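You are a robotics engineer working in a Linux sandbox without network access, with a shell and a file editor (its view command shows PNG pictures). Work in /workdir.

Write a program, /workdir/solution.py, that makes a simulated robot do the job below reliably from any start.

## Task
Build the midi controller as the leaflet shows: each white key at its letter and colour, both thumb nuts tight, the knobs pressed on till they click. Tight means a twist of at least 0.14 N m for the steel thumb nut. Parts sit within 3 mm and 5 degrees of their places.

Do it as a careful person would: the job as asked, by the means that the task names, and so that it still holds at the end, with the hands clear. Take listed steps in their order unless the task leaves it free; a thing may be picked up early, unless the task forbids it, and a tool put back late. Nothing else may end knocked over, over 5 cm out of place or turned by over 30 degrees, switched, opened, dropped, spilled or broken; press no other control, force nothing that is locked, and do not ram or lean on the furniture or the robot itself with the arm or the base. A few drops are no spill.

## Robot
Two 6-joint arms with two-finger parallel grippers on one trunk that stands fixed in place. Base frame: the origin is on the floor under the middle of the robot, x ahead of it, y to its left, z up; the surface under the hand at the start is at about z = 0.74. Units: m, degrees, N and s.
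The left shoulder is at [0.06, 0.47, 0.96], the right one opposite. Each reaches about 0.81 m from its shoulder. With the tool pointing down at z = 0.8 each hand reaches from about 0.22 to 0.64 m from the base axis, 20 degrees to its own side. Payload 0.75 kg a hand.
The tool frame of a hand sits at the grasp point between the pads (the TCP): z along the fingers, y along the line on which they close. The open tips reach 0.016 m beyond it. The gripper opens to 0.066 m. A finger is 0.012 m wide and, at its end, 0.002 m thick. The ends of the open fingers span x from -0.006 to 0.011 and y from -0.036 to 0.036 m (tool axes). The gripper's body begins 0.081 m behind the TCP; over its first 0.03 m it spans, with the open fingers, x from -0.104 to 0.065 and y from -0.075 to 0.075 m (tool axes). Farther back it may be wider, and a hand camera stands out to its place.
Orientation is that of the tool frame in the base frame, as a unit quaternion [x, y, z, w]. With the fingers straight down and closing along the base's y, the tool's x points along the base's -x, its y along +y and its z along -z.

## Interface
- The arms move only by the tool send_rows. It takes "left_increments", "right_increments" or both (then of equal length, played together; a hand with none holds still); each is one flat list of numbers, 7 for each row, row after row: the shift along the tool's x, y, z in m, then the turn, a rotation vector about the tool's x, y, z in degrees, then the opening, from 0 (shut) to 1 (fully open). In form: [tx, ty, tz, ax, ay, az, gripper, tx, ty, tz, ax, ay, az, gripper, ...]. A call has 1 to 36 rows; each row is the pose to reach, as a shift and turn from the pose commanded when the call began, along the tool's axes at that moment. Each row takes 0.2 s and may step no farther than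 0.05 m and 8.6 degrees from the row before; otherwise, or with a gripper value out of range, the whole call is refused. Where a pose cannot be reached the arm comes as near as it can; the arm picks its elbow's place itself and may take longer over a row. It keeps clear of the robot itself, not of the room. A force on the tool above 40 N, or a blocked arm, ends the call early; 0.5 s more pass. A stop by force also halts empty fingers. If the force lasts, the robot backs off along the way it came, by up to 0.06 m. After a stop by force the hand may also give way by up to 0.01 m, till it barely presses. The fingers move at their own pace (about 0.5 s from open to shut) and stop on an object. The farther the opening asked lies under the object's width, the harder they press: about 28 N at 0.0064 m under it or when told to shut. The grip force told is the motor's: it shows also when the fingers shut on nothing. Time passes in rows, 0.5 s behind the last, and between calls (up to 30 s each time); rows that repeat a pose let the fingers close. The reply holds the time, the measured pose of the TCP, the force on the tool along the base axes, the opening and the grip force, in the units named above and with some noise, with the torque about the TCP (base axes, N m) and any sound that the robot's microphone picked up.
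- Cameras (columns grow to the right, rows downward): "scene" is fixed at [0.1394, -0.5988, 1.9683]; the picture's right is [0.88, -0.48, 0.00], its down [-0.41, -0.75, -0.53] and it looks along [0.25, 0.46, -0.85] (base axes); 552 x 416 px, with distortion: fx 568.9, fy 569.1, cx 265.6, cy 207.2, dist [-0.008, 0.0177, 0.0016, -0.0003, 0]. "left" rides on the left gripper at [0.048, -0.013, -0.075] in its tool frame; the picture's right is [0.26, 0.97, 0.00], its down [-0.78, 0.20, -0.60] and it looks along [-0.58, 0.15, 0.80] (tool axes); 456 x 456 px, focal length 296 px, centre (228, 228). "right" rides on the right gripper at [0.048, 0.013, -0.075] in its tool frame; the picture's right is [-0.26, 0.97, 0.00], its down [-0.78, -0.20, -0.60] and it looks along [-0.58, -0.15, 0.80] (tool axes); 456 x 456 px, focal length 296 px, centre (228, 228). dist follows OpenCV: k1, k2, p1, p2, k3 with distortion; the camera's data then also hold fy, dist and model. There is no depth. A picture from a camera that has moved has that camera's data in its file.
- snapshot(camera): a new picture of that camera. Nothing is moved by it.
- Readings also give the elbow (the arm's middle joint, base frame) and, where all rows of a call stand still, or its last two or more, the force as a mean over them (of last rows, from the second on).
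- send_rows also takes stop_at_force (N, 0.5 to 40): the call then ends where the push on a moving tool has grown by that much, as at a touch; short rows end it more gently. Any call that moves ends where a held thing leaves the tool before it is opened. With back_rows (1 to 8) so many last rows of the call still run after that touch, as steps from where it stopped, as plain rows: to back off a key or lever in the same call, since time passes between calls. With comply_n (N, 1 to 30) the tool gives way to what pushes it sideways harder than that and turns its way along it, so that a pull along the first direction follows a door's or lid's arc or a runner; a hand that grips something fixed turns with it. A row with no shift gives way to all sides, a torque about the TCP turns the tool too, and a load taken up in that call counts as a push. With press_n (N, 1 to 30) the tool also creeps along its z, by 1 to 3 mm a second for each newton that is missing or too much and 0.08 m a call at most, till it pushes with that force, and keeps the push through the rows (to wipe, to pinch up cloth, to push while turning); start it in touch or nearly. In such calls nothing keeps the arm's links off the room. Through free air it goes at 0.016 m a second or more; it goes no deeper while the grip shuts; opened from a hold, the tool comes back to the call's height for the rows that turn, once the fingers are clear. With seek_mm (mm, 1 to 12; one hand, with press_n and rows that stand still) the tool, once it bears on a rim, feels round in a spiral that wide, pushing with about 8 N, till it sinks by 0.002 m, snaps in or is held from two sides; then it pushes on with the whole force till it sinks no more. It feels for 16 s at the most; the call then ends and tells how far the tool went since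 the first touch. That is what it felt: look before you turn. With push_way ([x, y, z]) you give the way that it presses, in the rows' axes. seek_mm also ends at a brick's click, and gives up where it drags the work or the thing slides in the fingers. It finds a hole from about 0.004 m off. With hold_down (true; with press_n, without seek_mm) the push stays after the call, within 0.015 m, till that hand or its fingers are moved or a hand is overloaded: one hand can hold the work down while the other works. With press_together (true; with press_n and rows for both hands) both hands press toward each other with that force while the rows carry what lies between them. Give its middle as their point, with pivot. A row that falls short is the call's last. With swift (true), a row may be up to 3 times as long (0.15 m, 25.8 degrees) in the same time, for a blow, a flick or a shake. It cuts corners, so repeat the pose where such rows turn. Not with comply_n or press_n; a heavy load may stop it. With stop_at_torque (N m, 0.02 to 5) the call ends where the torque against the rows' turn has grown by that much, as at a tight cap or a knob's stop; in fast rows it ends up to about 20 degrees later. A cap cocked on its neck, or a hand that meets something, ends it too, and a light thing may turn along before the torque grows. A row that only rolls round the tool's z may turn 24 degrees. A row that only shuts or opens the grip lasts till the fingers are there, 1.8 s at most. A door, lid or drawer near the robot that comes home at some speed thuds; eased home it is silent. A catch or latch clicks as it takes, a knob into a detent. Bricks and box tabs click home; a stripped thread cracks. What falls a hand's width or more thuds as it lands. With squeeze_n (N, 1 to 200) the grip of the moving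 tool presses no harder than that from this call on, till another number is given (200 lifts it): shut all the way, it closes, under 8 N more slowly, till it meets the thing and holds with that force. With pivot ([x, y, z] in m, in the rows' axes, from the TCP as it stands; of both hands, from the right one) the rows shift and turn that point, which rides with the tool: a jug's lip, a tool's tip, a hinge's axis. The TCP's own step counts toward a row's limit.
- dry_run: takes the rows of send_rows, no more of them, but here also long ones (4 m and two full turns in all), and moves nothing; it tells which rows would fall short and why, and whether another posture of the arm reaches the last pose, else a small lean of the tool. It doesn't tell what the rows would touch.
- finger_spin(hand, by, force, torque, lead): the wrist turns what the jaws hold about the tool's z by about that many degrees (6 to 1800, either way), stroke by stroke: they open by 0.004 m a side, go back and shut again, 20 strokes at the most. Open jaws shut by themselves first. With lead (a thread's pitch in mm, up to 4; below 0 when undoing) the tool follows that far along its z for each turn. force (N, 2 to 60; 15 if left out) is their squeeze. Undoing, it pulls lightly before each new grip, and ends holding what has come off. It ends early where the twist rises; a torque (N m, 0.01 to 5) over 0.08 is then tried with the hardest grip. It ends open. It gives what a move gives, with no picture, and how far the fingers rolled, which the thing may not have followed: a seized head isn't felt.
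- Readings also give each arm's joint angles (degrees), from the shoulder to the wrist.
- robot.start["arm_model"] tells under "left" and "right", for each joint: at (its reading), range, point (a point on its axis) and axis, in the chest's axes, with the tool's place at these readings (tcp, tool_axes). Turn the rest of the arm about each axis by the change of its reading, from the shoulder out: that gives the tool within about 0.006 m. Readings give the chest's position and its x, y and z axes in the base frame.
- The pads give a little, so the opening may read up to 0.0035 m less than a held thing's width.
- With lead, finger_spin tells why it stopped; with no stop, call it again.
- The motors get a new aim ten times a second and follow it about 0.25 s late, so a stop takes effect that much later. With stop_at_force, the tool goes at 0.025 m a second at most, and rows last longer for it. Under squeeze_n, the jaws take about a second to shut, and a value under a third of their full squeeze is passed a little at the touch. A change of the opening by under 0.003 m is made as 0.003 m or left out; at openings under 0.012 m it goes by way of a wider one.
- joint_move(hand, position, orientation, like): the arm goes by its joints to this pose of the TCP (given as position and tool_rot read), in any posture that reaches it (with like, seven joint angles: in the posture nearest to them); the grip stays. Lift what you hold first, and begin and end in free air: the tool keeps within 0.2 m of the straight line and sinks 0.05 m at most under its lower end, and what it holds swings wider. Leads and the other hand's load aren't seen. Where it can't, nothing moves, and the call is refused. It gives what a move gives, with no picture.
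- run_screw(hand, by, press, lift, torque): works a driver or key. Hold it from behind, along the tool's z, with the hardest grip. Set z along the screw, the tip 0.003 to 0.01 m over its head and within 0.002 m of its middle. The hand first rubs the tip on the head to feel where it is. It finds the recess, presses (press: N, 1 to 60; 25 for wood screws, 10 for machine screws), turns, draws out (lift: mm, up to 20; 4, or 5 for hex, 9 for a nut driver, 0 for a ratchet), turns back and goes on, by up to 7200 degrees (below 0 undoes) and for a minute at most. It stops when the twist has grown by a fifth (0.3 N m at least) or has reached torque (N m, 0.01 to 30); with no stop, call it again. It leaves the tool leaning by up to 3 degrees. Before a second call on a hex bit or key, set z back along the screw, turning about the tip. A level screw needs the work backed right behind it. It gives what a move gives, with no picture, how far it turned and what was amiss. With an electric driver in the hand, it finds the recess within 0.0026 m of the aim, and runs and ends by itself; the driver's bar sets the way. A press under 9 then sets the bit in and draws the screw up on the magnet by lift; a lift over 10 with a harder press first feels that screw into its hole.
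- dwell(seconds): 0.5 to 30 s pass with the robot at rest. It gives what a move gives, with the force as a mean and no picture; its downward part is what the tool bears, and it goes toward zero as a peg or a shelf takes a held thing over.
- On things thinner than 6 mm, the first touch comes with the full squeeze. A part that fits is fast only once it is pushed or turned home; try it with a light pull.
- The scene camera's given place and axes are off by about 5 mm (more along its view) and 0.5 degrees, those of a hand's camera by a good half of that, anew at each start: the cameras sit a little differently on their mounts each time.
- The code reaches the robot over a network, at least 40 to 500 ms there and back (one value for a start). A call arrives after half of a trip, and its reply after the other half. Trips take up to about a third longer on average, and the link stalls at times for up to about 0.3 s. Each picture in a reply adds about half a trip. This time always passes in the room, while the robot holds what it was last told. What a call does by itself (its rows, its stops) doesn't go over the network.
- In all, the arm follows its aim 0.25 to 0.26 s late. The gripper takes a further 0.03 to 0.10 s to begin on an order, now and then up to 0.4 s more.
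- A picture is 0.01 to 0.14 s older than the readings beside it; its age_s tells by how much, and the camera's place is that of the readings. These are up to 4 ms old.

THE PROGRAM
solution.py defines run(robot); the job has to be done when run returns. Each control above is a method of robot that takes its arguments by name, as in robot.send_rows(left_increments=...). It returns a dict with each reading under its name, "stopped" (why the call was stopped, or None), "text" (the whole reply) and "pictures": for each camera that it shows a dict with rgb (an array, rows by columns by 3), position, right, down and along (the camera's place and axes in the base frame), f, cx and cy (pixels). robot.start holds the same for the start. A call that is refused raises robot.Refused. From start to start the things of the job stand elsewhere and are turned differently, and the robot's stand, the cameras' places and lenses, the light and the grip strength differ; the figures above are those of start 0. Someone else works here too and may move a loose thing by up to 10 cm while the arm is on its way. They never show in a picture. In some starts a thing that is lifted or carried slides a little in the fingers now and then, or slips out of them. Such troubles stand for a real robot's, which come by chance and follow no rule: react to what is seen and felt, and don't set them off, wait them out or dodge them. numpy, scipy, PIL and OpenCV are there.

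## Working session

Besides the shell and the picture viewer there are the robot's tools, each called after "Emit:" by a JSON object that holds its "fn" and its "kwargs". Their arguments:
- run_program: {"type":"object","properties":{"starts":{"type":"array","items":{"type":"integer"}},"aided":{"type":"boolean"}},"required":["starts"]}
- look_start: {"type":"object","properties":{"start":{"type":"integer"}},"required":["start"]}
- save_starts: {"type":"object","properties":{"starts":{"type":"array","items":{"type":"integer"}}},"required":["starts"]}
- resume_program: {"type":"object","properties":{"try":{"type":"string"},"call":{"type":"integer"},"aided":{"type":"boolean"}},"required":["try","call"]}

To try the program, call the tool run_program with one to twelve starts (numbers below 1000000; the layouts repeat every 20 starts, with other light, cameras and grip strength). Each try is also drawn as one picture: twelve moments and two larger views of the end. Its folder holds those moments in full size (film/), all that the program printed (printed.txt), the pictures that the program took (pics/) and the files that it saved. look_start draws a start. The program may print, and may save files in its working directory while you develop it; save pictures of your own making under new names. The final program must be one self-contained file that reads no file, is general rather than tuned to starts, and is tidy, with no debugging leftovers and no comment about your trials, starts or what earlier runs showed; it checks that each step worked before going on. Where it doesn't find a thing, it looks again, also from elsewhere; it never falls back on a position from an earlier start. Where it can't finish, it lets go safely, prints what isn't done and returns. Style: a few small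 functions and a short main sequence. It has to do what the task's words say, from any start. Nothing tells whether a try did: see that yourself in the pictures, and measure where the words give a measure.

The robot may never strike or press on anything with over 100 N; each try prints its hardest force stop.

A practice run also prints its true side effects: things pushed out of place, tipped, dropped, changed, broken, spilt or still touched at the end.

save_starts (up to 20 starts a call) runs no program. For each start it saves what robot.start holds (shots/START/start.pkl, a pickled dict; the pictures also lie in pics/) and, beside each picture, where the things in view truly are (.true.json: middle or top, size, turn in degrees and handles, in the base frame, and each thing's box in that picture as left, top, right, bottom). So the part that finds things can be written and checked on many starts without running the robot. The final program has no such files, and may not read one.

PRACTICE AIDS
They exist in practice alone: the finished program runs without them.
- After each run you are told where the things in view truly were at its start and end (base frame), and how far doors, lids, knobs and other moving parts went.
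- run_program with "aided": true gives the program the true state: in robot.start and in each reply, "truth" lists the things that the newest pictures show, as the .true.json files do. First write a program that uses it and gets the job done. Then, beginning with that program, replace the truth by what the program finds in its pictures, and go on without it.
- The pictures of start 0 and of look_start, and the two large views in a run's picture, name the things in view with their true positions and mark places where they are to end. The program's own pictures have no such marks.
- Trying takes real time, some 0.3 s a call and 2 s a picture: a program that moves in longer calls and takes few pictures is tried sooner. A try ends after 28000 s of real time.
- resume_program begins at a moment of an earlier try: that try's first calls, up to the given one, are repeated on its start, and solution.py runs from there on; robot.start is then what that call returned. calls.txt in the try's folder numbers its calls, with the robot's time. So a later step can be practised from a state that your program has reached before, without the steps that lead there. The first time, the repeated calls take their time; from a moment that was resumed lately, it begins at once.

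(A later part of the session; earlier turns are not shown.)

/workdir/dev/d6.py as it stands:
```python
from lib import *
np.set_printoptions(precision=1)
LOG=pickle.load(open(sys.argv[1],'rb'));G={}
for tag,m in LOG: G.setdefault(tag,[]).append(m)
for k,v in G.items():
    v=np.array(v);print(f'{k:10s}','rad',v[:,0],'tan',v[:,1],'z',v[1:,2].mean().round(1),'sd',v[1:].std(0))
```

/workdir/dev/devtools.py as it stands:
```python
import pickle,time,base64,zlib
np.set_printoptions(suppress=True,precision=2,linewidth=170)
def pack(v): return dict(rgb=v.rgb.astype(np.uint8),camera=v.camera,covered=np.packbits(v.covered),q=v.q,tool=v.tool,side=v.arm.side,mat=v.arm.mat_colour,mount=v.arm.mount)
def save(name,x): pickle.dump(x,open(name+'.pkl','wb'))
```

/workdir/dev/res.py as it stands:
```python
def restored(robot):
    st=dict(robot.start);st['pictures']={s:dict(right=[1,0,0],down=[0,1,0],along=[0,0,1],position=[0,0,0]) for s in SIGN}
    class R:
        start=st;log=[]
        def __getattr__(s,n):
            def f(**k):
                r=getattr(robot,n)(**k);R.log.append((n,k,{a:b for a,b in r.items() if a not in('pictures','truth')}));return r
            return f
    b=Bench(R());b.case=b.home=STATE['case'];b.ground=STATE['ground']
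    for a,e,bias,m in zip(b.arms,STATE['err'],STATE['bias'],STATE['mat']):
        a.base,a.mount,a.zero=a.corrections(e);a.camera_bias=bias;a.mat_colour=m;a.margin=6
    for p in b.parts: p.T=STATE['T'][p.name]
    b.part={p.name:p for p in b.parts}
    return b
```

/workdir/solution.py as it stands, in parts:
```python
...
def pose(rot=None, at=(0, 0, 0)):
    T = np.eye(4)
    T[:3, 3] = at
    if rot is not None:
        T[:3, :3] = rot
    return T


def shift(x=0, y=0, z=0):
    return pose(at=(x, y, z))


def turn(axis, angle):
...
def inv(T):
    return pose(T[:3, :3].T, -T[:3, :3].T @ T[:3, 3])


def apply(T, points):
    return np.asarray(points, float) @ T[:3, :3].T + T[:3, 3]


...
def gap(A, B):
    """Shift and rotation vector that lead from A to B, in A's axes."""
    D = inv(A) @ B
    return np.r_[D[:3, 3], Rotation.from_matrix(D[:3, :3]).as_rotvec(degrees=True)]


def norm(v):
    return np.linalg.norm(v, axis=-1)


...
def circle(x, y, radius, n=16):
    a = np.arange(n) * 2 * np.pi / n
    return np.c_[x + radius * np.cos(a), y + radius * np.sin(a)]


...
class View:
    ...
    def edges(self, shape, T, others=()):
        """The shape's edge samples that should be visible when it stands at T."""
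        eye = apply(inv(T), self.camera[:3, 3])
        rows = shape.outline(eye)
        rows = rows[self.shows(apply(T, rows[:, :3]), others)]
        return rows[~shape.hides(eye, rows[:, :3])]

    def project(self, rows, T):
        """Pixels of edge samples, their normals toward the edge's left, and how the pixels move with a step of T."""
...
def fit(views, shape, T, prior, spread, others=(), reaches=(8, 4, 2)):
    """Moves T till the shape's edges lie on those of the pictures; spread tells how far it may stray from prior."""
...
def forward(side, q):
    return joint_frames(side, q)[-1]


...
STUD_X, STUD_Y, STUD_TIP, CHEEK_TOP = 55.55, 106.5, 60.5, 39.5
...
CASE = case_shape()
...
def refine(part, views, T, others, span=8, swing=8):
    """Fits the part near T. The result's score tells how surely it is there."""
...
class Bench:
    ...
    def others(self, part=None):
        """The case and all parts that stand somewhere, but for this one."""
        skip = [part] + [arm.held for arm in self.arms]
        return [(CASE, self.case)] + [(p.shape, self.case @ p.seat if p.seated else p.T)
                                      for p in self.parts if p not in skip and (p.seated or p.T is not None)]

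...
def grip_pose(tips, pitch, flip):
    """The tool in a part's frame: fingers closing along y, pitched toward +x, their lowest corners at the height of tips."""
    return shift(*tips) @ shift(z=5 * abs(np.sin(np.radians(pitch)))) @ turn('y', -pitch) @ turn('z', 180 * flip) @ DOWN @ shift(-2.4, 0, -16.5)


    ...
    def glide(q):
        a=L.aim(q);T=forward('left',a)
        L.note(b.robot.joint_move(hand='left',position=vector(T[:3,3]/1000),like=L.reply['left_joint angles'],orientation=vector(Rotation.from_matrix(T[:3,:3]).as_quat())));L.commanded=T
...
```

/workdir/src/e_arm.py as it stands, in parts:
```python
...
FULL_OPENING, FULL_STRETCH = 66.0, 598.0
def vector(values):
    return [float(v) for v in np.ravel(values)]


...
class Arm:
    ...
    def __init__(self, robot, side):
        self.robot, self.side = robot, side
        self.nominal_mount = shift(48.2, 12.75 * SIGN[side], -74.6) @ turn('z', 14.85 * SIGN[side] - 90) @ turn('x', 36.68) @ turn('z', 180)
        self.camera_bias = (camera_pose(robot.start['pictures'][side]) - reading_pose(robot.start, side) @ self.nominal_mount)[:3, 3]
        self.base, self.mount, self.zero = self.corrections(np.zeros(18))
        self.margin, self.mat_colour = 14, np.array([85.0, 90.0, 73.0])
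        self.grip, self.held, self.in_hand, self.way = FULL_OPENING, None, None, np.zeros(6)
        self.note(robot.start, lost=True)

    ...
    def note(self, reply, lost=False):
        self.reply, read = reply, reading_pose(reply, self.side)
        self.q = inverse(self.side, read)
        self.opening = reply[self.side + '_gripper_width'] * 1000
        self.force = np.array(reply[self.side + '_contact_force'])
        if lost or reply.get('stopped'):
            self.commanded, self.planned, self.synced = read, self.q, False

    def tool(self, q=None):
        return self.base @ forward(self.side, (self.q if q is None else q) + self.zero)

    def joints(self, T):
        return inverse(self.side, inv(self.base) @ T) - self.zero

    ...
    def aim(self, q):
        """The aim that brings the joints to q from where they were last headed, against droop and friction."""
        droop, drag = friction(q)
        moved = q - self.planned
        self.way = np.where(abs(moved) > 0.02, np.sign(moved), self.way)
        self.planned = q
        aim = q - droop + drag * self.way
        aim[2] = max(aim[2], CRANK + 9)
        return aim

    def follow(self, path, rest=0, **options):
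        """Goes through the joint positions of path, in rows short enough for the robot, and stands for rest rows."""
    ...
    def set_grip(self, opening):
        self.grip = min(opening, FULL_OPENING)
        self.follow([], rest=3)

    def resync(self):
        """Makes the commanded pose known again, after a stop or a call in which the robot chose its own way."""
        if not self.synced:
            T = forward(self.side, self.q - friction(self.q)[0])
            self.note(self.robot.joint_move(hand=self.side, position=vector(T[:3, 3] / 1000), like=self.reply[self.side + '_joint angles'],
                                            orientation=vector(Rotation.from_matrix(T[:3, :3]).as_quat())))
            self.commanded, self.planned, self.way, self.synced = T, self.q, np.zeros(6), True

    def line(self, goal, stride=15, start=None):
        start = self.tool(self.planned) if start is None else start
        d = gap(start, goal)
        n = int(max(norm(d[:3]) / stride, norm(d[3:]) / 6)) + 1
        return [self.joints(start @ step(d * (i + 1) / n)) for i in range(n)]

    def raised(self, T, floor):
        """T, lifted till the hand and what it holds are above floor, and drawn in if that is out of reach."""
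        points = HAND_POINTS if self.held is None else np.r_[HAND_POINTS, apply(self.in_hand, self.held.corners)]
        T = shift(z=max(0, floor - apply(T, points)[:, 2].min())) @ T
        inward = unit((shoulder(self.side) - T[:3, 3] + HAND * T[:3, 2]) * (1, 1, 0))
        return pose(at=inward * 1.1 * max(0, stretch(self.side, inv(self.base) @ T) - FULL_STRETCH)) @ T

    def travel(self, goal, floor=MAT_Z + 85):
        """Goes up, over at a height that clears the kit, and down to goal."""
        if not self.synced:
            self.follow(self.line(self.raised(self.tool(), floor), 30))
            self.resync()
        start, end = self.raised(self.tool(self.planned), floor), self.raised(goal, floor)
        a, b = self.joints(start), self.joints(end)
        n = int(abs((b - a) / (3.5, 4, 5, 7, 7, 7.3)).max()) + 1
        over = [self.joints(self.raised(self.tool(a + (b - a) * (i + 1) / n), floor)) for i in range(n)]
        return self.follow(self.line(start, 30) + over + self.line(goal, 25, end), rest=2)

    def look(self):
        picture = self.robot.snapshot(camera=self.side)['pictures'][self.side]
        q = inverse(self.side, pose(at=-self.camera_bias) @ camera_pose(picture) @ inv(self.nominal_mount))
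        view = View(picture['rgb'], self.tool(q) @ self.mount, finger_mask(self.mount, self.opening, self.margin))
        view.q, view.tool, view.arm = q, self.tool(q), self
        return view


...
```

Emit:
{"fn": "resume_program", "kwargs": {"try": "009_start1", "call": 102}}

```text
start 1: the program ran to its end; ended at 442 s after 295 calls; force stops 0; side effects: none; picture: runs/017_start1/film.png
truly, at the start (base frame, m): contact strip middle [0.45, -0.2, 0.762], turned -90.0 degrees; low c key middle [0.567, 0.303, 0.756], turned -90.0 degrees; black key middle [0.565, -0.12, 0.761], turned -90.0 degrees; d key middle [0.402, 0.251, 0.756], turned -90.0 degrees; black key middle [0.565, -0.161, 0.761], turned -90.0 degrees; e key middle [0.567, 0.199, 0.756], turned -90.0 degrees; f key middle [0.39, 0.469, 0.747], turned -53.0 degrees; black key middle [0.565, -0.202, 0.761], turned -90.0 degrees; g key middle [0.402, 0.199, 0.756], turned -90.0 degrees; black key middle [0.565, -0.243, 0.761], turned -90.0 degrees; a key middle [0.567, 0.251, 0.756], turned -90.0 degrees; black key middle [0.433, -0.4, 0.752], turned 167.0 degrees; b key middle [0.379, 0.291, 0.756], turned -89.0 degrees; high c key middle [0.593, 0.417, 0.753], turned 50.0 degrees; control rail middle [0.367, 0.04, 0.768], turned -90.0 degrees; steel thumb nut middle [0.377, -0.112, 0.757], turned 138.0 degrees
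truly, at the end (base frame, m): low c key middle [0.567, 0.303, 0.756], turned -90.0 degrees; black key middle [0.565, -0.12, 0.761], turned -90.0 degrees; d key middle [0.402, 0.251, 0.756], turned -90.0 degrees; black key middle [0.565, -0.161, 0.761], turned -90.0 degrees; e key middle [0.567, 0.199, 0.756], turned -90.0 degrees; f key middle [0.39, 0.469, 0.747], turned -53.0 degrees; black key middle [0.565, -0.202, 0.761], turned -90.0 degrees; g key middle [0.402, 0.199, 0.756], turned -90.0 degrees; black key middle [0.565, -0.243, 0.761], turned -90.0 degrees; a key middle [0.567, 0.251, 0.756], turned -90.0 degrees; black key middle [0.433, -0.4, 0.752], turned 167.0 degrees; b key middle [0.379, 0.291, 0.756], turned -89.0 degrees; high c key middle [0.593, 0.417, 0.753], turned 50.0 degrees; control rail middle [0.367, 0.04, 0.768], turned -90.0 degrees; steel thumb nut middle [0.377, -0.112, 0.757], turned 138.0 degrees; keyboard kit board middle [0.485, 0.04, 0.748], turned -90.0 degrees
523 [ 0.   -1.11 -1.02  0.26  2.09 -0.5 ]
557 [ 0.   -1.06 -0.96  0.55  1.76 -1.12]
585 [ 0.   -0.86 -1.21  0.49  1.73 -1.24]
```

```bash
cd /workdir/dev; python3 d6.py ../runs/017_start1/log.pkl
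```

```text
82ahover   rad [-0.7 -0.1  0.4 -0.   0.1 -0.   0.   0.   0.3 -0.1 -0.2 -0.5] tan [-0.9 -0.3  0.3  0.4  1.  -0.8 -0.5 -0.2 -0.5  1.2  0.1 -0.2] z 0.0 sd [0.2 0.6 0.4]
82av1      rad [ 0.   0.5 -0.5 -0.4 -0.8  0.1 -0.4 -0.6 -0.6 -1.  -0.2 -0. ] tan [0.5 0.3 0.6 1.  0.7 0.6 0.2 0.4 0.5 0.7 0.5 0.6] z -0.4 sd [0.4 0.2 0.3]
82av1b     rad [-0.2  0.   0.1  0.1 -0.2  0.1 -0.2 -0.1 -0.  -0.7  0.1  0.4] tan [0.4 0.7 0.5 0.9 0.8 0.8 0.4 1.  1.  1.2 0.4 0.6] z -0.1 sd [0.3 0.3 0.5]
82bhover   rad [ 0.2  0.2 -0.2  0.   0.  -0.   0.4 -0.5  0.2 -0.5 -0.   0.2] tan [ 0.2 -0.1 -0.9  0.  -0.   0.5  0.3  0.2 -0.2  0.3 -0.5 -0.2] z -0.0 sd [0.3 0.4 0.5]
82bv1      rad [-0.3 -0.4 -0.6 -0.4 -0.6 -0.6 -0.2  0.3  0.3  0.1  0.2 -0.4] tan [1.  0.9 0.9 0.3 0.2 0.8 0.4 0.4 0.  0.1 0.6 0.6] z -0.3 sd [0.4 0.3 0.5]
82bv1b     rad [-0.6 -0.   0.1 -0.  -0.2 -0.  -0.1  0.1 -0.3  0.6  0.6 -0.3] tan [1.2 0.6 0.7 0.7 0.7 0.5 0.7 0.5 0.1 0.  0.5 0.6] z -0.3 sd [0.3 0.2 0.6]
-35ahover  rad [-0.5 -0.2  0.6 -0.6 -0.1 -0.2  0.6 -0.6 -0.2 -0.1  0.1 -0.3] tan [-1.6  0.9  0.4  0.2  0.   0.4 -0.3 -0.3  0.2 -0.  -0.   0.4] z 0.0 sd [0.4 0.3 0.4]
-35av1     rad [-0.4 -0.9 -0.4 -1.1 -0.7  0.4 -0.8  0.3  0.3  0.4 -0.4  0.8] tan [1.  0.8 0.4 1.3 1.5 0.7 1.9 0.8 1.1 0.5 0.5 0.8] z -0.5 sd [0.6 0.4 0.8]
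-35av1b    rad [-0.5 -0.6 -0.6 -0.2 -0.9 -0.7 -1.2  0.5  0.3  0.4  0.4  0.6] tan [1.1 0.9 1.  1.4 1.5 1.3 2.1 1.  1.1 0.2 0.5 0.6] z -0.6 sd [0.6 0.5 0.5]
-35bhover  rad [ 0.1  0.4  0.6 -0.4  0.4  0.4 -0.6  0.3 -0.3 -0.3 -0.2  0.7] tan [-0.   0.4 -0.2 -0.2  0.  -0.6  0.4  0.2  0.  -0.2 -0.5  0.2] z 0.1 sd [0.4 0.3 0.7]
-35bv1     rad [ 0.6 -0.3 -0.4 -1.2 -0.  -0.1 -1.1 -0.6 -0.4 -0.3 -0.5 -0.6] tan [0.2 0.6 0.6 1.5 0.7 0.7 1.1 0.5 1.2 0.6 0.8 1. ] z -0.7 sd [0.4 0.3 0.5]
-35bv1b    rad [-0.3 -0.1 -0.2 -0.6 -0.4 -1.  -0.4 -0.5 -0.1  0.2  0.4  0. ] tan [0.4 0.6 0.8 1.1 1.1 0.9 0.7 0.8 1.  0.9 0.5 0.5] z -0.8 sd [0.4 0.2 0.8]
-82ahover  rad [-0.8 -0.1  0.   0.1 -0.2  0.6  0.3  0.3 -0.2  0.3 -0.8 -0.2] tan [-1.3  0.4 -0.5 -0.   0.6 -0.6  0.3 -0.  -0.2  0.2  0.1  0. ] z 0.1 sd [0.4 0.3 0.4]
-82av1     rad [-1.3 -0.   0.4 -0.  -1.4 -0.1 -1.2 -0.2 -0.  -0.3 -0.5 -0.4] tan [1.4 1.3 0.9 1.6 1.6 1.9 1.7 1.4 1.5 1.2 1.4 1.1] z -0.8 sd [0.5 0.3 1.2]
-82av1b    rad [-0.6 -0.2  0.1  0.  -0.7 -0.4 -1.7 -1.1 -0.1 -0.6 -0.1  0. ] tan [1.5 1.5 1.3 1.6 1.7 2.4 2.5 2.1 1.5 1.5 1.6 1.1] z -0.3 sd [0.5 0.4 0.6]
-82bhover  rad [ 0.2 -0.4  0.3  0.1 -0.1  0.4 -0.1 -0.2  0.5 -0.4 -0.6 -0.4] tan [-1.   0.9 -0.   0.5 -0.2 -0.4  0.5 -0.2  0.3 -0.2  0.   0.4] z 0.0 sd [0.3 0.4 0.4]
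-82bv1     rad [-1.2 -0.5 -0.7 -0.2 -2.2 -0.4 -2.  -0.3 -2.   0.  -0.2 -0.1] tan [2.2 1.5 2.  1.7 2.1 2.  1.7 2.  2.3 1.2 1.1 1.1] z -1.2 sd [0.8 0.4 1.3]
-82bv1b    rad [-0.8 -0.4 -0.6 -1.1 -0.7 -0.4 -0.9 -0.4 -1.9  0.1  0.1 -0.3] tan [2.  1.4 2.  1.9 2.1 1.9 1.7 2.  2.1 1.5 1.1 1.3] z -0.8 sd [0.5 0.3 1. ]
```

```bash
cd /workdir; python3 - <<'E'
import re
p='src/e_arm.py';s=open(p).read()
s=s.replace("""        self.way = np.where(abs(moved) > 0.02, np.sign(moved), self.way)
        self.planned = q
        aim = q - droop + drag * self.way
""","""        self.planned = q
        aim = q - droop + drag * np.sign(moved) * (abs(moved) > 0.02)
""")
s=s.replace("self.grip, self.held, self.in_hand, self.way = FULL_OPENING, None, None, np.zeros(6)","self.grip, self.held, self.in_hand = FULL_OPENING, None, None")
old=s[s.index("    def resync(self):"):s.index("    def line(self")]
new='''    def glide(self, T):
        """One joint move to T, which is steadier than rows and makes the commanded pose known again."""
        self.commanded = forward(self.side, self.aim(self.joints(T)))
        self.synced = True
        self.note(self.robot.joint_move(hand=self.side, position=vector(self.commanded[:3, 3] / 1000), like=self.reply[self.side + '_joint angles'],
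                                        orientation=vector(Rotation.from_matrix(self.commanded[:3, :3]).as_quat())))

    def settle(self, goal, point, tolerance, rise=12):
        """Comes down on goal from a short run-up till point (tool frame) is over its place. Returns the trim that it took."""
        trim = np.zeros(3)
        for attempt in range(10):
            self.glide(self.tool(self.joints(pose(at=trim + (0, 0, rise)) @ goal) + (0.6, 0, 0, 0, 0, 0)))
            self.glide(pose(at=trim) @ goal)
            miss = apply(self.tool(), point) - apply(goal, point)
            if norm(miss * (1, 1, 0.3)) < tolerance * (1 + attempt / 8):
                break
            trim -= miss * (0.6 if attempt else 1)
        self.miss = (attempt, miss)  # DEV
        return pose(at=trim - miss * (0, 0, 1))

'''
s=s.replace(old,new)
s=s.replace("""            self.follow(self.line(self.raised(self.tool(), floor), 30))
            self.resync()
""","""            self.follow(self.line(self.raised(self.tool(), floor), 30))
            self.glide(self.tool(self.planned))
""")
open(p,'w').write(s)
E
cat >> dev/devtools.py <<'E'
SHOTS=[]
def shot(view,items,tag=''):
    im=cv2.resize((255*(view.rgb/255)**0.7).astype(np.uint8),None,fx=1.5,fy=1.5,interpolation=cv2.INTER_CUBIC)
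    for k,(shape,T) in enumerate(items):
        rows=view.edges(shape,T,[o for o in items if o[0] is not shape])
        if len(rows):
            for p in (view.project(rows,T)[0]+0.5)*1.5-0.5: cv2.circle(im,tuple((p*16).round().astype(int)),10,[(0,255,255),(255,255,0),(255,0,255),(0,255,0)][k%4],-1,cv2.LINE_AA,4)
    cv2.putText(im,tag,(5,20),0,0.6,(255,255,0),2);SHOTS.append(tag);cv2.imwrite('s%03d.jpg'%len(SHOTS),im[...,::-1],[1,88])
LOGF=open('log.txt','w') if __name__!='__main__' else None
def log(*a): print(*a,file=LOGF,flush=True)
E
cat > dev/exp.py <<'E'
def grab(b,arm,part,G,width,spare=7):
    arm.grip=66;arm.travel(shift(z=55)@part.T@G);v=arm.look()
    f=refine(part,[v],part.T,b.others(part));log('pre',part.name,round(f.score,2),gap(part.T,f.T));shot(v,[(part.shape,f.T)],'pre')
    if part.round: f.T=pose(part.T[:3,:3],f.T[:3,3])
    part.T=f.T;goal=part.T@G;arm.grip=min(66,width+2*spare)
    arm.follow(arm.line(shift(z=30)@goal,10),rest=1)
    trim=arm.settle(shift(z=18)@goal,(0,0,16),1.0);log('settle',arm.miss)
    arm.glide(trim@goal);log('at',gap(goal,arm.tool()))
    arm.set_grip(0);log('width',arm.opening,arm.reply[arm.side+'_gripper_force'],gap(goal,arm.tool()))
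    arm.held,arm.in_hand=part,inv(arm.tool())@part.T
    arm.follow(arm.line(shift(z=50)@goal,8),rest=2)
    inhand(b,arm)
def inhand(b,arm,v=None):
    v=v or arm.look();part=arm.held
    f=fit([v],part.shape,v.tool@arm.in_hand,v.tool@arm.in_hand,(2,2,2,2,2,2 if not part.round else .01),(),(8,4,3,2));shot(v,[(part.shape,f.T),(CASE,b.case)],'inhand')
    log('inhand',round(f.share,2),int(f.count),gap(arm.in_hand,inv(v.tool)@f.T),'sd',np.sqrt(np.diag(np.linalg.inv(f.info+np.eye(6)/25))),'w',arm.opening);arm.in_hand=inv(v.tool)@f.T;log('   tool in part',inv(arm.in_hand)[:3,3],inv(arm.in_hand)[:3,1])
    return v
def seecase(b,arm,v=None):
    v=v or arm.look();oth=b.others()[1:]+([(arm.held.shape,v.tool@arm.in_hand)] if arm.held else [])
    f=fit([v],CASE,b.case,b.case,(3,3,2,.5,.5,1),oth,(8,4,3,2));log('case',round(f.share,2),int(f.count),gap(b.case,f.T),'sd',np.sqrt(np.diag(np.linalg.inv(f.info+np.eye(6)/25))));b.case=f.T;shot(v,[(CASE,b.case)],'case')
def tell(arm,tag,ref=None,pt=None):
    r=arm.reply;s=arm.side
    log(tag,'t',r['clock'],(apply(inv(ref)@arm.tool(),pt) if ref is not None else ''),'F',arm.force,'M',r[s+'_moment'],'w',round(arm.opening,1),r['stopped'] or '',[l for l in r['text'].split('\n') if not l.startswith(('left_','right_','clock','chest'))])
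E
cat > dev/mkr.sh <<'E'
#!/bin/bash
# usage: mkr.sh start main.py
cd /workdir; cat src/[a-y]_*.py dev/devtools.py dev/state$1.py dev/res.py dev/exp.py "$2" > solution.py; python3 -m py_compile solution.py
E
cat > dev/x9.py <<'E'
def run(robot):
    b=restored(robot);L,R=b.arms;nut=b.part['left thumb nut']
    nut.T=pose(at=nut.T[:3,3])
    G=grip_pose((0,0,7),0,0)
    grab(b,R,nut,G,20)
    def seat(z,yaw=0): return b.case@shift(STUD_X,-STUD_Y,STUD_TIP+z)@turn('z',yaw)
    R.travel(seat(25)@inv(R.in_hand));v=inhand(b,R);seecase(b,R,v)
    pt=R.in_hand[:3,3]
    trim=R.settle(seat(2)@inv(R.in_hand),pt,.35);log(R.miss);tell(R,'hover',seat(0),pt)
    v=R.look();shot(v,[(nut.shape,v.tool@R.in_hand),(CASE,b.case)],'hover')
    for z in (-1,-4,-7,-10):
        R.glide(trim@seat(z)@inv(R.in_hand));tell(R,'down%d'%z,seat(0),pt)
    v=R.look();shot(v,[(nut.shape,v.tool@R.in_hand),(CASE,b.case)],'down')
    for k in range(3):
        R.note(b.robot.finger_spin(hand='right',by=720,lead=0.8,force=15,torque=0.16),lost=True);tell(R,'spin',seat(0),pt);log(R.reply['right_joint angles'])
        v=R.look();shot(v,[(nut.shape,seat(0)),(CASE,b.case)],'spin')
E
dev/mkr.sh 2 dev/x9.py
```

```text
(no output)
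```

Emit:
{"fn": "resume_program", "kwargs": {"try": "009_start2", "call": 95}}

```text
start 2: the program ran to its end; ended at 340 s after 32 calls; force stops 0; side effects: mini chassis is still touched; mini nut1 is still touched; picture: runs/018_start2/film.png
truly, at the start (base frame, m): contact strip middle [0.4, -0.35, 0.762], turned -90.0 degrees; low c key middle [0.517, 0.153, 0.756], turned -90.0 degrees; black key middle [0.546, -0.271, 0.761], turned -75.0 degrees; d key middle [0.352, 0.101, 0.756], turned -90.0 degrees; black key middle [0.515, -0.311, 0.761], turned -90.0 degrees; e key middle [0.517, 0.049, 0.756], turned -90.0 degrees; f key middle [0.288, 0.254, 0.755], turned -175.0 degrees; black key middle [0.515, -0.352, 0.761], turned -90.0 degrees; g key middle [0.352, 0.049, 0.756], turned -90.0 degrees; black key middle [0.515, -0.393, 0.761], turned -90.0 degrees; a key middle [0.517, 0.101, 0.756], turned -90.0 degrees; black key middle [0.529, -0.484, 0.758], turned -177.0 degrees; b key middle [0.352, 0.153, 0.756], turned -90.0 degrees; high c key middle [0.484, 0.274, 0.754], turned 9.0 degrees; control rail middle [0.317, -0.11, 0.768], turned -90.0 degrees; steel thumb nut middle [0.25, -0.251, 0.75], turned -94.0 degrees
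truly, at the end (base frame, m): contact strip middle [0.4, -0.35, 0.762], turned -90.0 degrees; low c key middle [0.517, 0.153, 0.756], turned -90.0 degrees; black key middle [0.546, -0.271, 0.761], turned -75.0 degrees; d key middle [0.352, 0.101, 0.756], turned -90.0 degrees; black key middle [0.515, -0.311, 0.761], turned -90.0 degrees; e key middle [0.517, 0.049, 0.756], turned -90.0 degrees; f key middle [0.289, 0.254, 0.755], turned -175.0 degrees; black key middle [0.515, -0.352, 0.761], turned -90.0 degrees; g key middle [0.352, 0.049, 0.756], turned -90.0 degrees; black key middle [0.515, -0.393, 0.761], turned -90.0 degrees; a key middle [0.517, 0.101, 0.756], turned -90.0 degrees; black key middle [0.529, -0.484, 0.758], turned -177.0 degrees; b key middle [0.352, 0.153, 0.756], turned -90.0 degrees; high c key middle [0.484, 0.274, 0.754], turned 9.0 degrees; control rail middle [0.317, -0.11, 0.768], turned -90.0 degrees; steel thumb nut middle [0.25, -0.251, 0.75], turned -94.0 degrees
```

```bash
cd /workdir; cat > dev/sh.py <<'E'
import sys,glob,cv2,numpy as np
# sh.py run [indices] [scale]
d=glob.glob(f'/workdir/runs/{sys.argv[1]}*')[0];fs=sorted(glob.glob(d+'/s[0-9]*.jpg'))
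if len(sys.argv)>2 and sys.argv[2]!='-': fs=[d+'/s%03d.jpg'%i for i in eval(sys.argv[2])]
n=len(fs);c=1 if n==1 else 2 if n<=4 else 3 if n<=9 else 4;sz=min(684,1500//c)
ims=[cv2.resize(cv2.imread(f),(sz,sz),interpolation=cv2.INTER_AREA) for f in fs]
while len(ims)%c: ims.append(np.zeros_like(ims[0]))
cv2.imwrite('/workdir/v/a.png',np.vstack([np.hstack(ims[i:i+c]) for i in range(0,len(ims),c)]))
E
cat runs/018_start2/log.txt; python3 dev/sh.py 018
```

```text
pre left thumb nut 0.65 [ 1.15 -0.36 -2.02  0.1  -0.82 -0.1 ]
settle (0, array([0.09, 0.92, 0.1 ]))
at [-0.13  0.82  0.04  0.19 -0.06 -0.37]
width 19.599999999999998 33.4 [ 0.36  0.41  0.74  0.31  0.17 -0.26]
inhand 0.55 18 [-0.1   0.48  0.18 -0.14 -0.11 -0.  ] sd [1.3  1.13 2.45 4.17 3.51 5.  ] w 19.599999999999998
   tool in part [ 2.19 -0.13 22.58] [-0.  1. -0.]
inhand 0.77 24 [-0.04 -0.06  0.46  0.02 -0.07  0.  ] sd [1.35 1.09 1.99 4.1  2.78 5.  ] w 19.599999999999998
   tool in part [ 2.25 -0.06 22.12] [-0.  1. -0.]
case 0.87 100 [ 0.06  0.29  0.73 -0.02 -0.12  0.06] sd [0.8  0.52 2.45 1.18 2.18 0.35]
(2, array([-0.2 , -0.09,  0.63]))
hover t 203.1 [-0.2  -0.08  2.63] F [0.2 1.  2. ] M [-0.08, 0.06, -0.01] w 19.6  []
down-1 t 204.2 [ 0.57 -0.82 -1.49] F [0.6 1.1 2.5] M [0.0, 0.04, 0.08] w 19.6  []
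down-4 t 205.1 [ 1.01 -0.81 -4.  ] F [2.1 0.9 1.9] M [-0.03, 0.02, 0.02] w 19.6  []
down-7 t 205.9 [ 0.55 -0.45 -7.69] F [ 0.8 -0.7  3.4] M [0.01, 0.08, -0.02] w 19.5  []
down-10 t 206.8 [ 0.55 -0.41 -7.79] F [ 0.1 -0.7  6.6] M [-0.06, 0.15, 0.01] w 19.5  []
spin t 283.6 [  1.12   1.88 -25.22] F [-0.6 -0.4  0.4] M [0.01, -0.05, 0.08] w 66.0  ['fingers rolled: 160.0', 'strokes: 5']
[28.3, 46.6, 0.0, 66.2, 0.4, 67.7, 166.6]
spin t 315.2 [ -1.48  -0.38 -26.52] F [4.5 1.3 0.3] M [-0.07, 0.03, 0.11] w 16.1 the arm has no room for the strokes ['fingers rolled: 4.0', 'strokes: 3', 'stopped: the arm has no room for the strokes']
[28.0, 46.7, 0.0, 66.3, 0.9, 68.3, 162.1]
spin t 339.9 [ -1.91  -0.56 -26.92] F [ 2.7  2.3 -0.2] M [-0.03, 0.03, 0.04] w 15.4 the arm has no room for the strokes ['fingers rolled: 3.0', 'strokes: 3', 'stopped: the arm has no room for the strokes']
[27.8, 46.6, 0.0, 66.5, 1.6, 68.2, 175.1]
```

View /workdir/v/a.png

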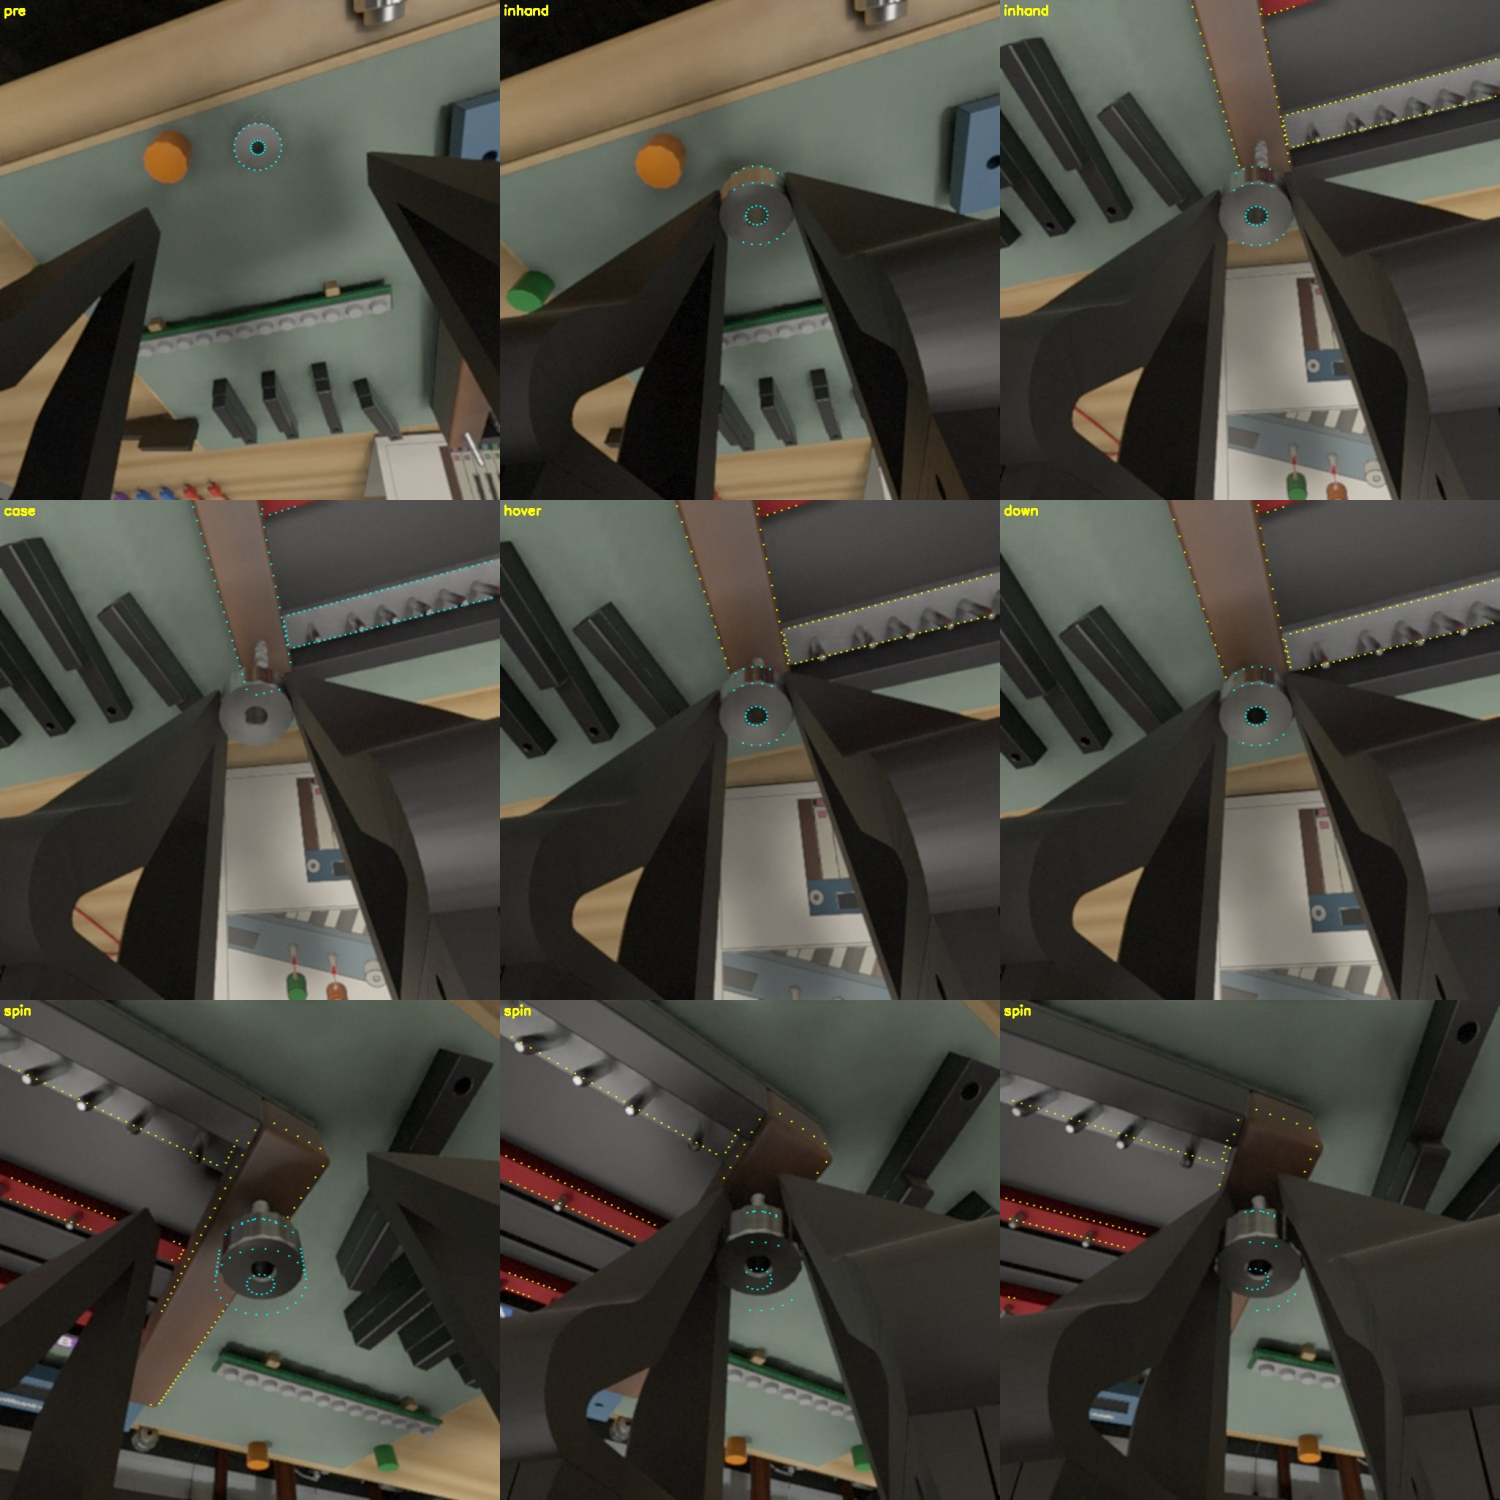

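```bash
cd /workdir; ls runs/018_start2 runs/018_start2/film; tail -12 runs/018_start2/calls.txt; cat runs/018_start2/printed.txt | tail -5
```

```text
runs/018_start2:
calls.txt
film
film.png
log.txt
pics
printed.txt
s001.jpg
s002.jpg
s003.jpg
s004.jpg
s005.jpg
s006.jpg
s007.jpg
s008.jpg
s009.jpg
solution.py

runs/018_start2/film:
00_0s.png
01_19s.png
02_42s.png
03_57s.png
04_73s.png
05_93s.png
06_113s.png
07_137s.png
08_163s.png
09_185s.png
10_284s.png
11_340s.png
116 203.2 s snapshot
117 204.2 s joint_move
118 205.1 s joint_move
119 205.9 s joint_move
120 206.8 s joint_move
121 207.0 s snapshot
122 283.6 s finger_spin
123 283.7 s snapshot
124 315.2 s finger_spin
125 315.3 s snapshot
126 339.9 s finger_spin
127 340.1 s snapshot
```

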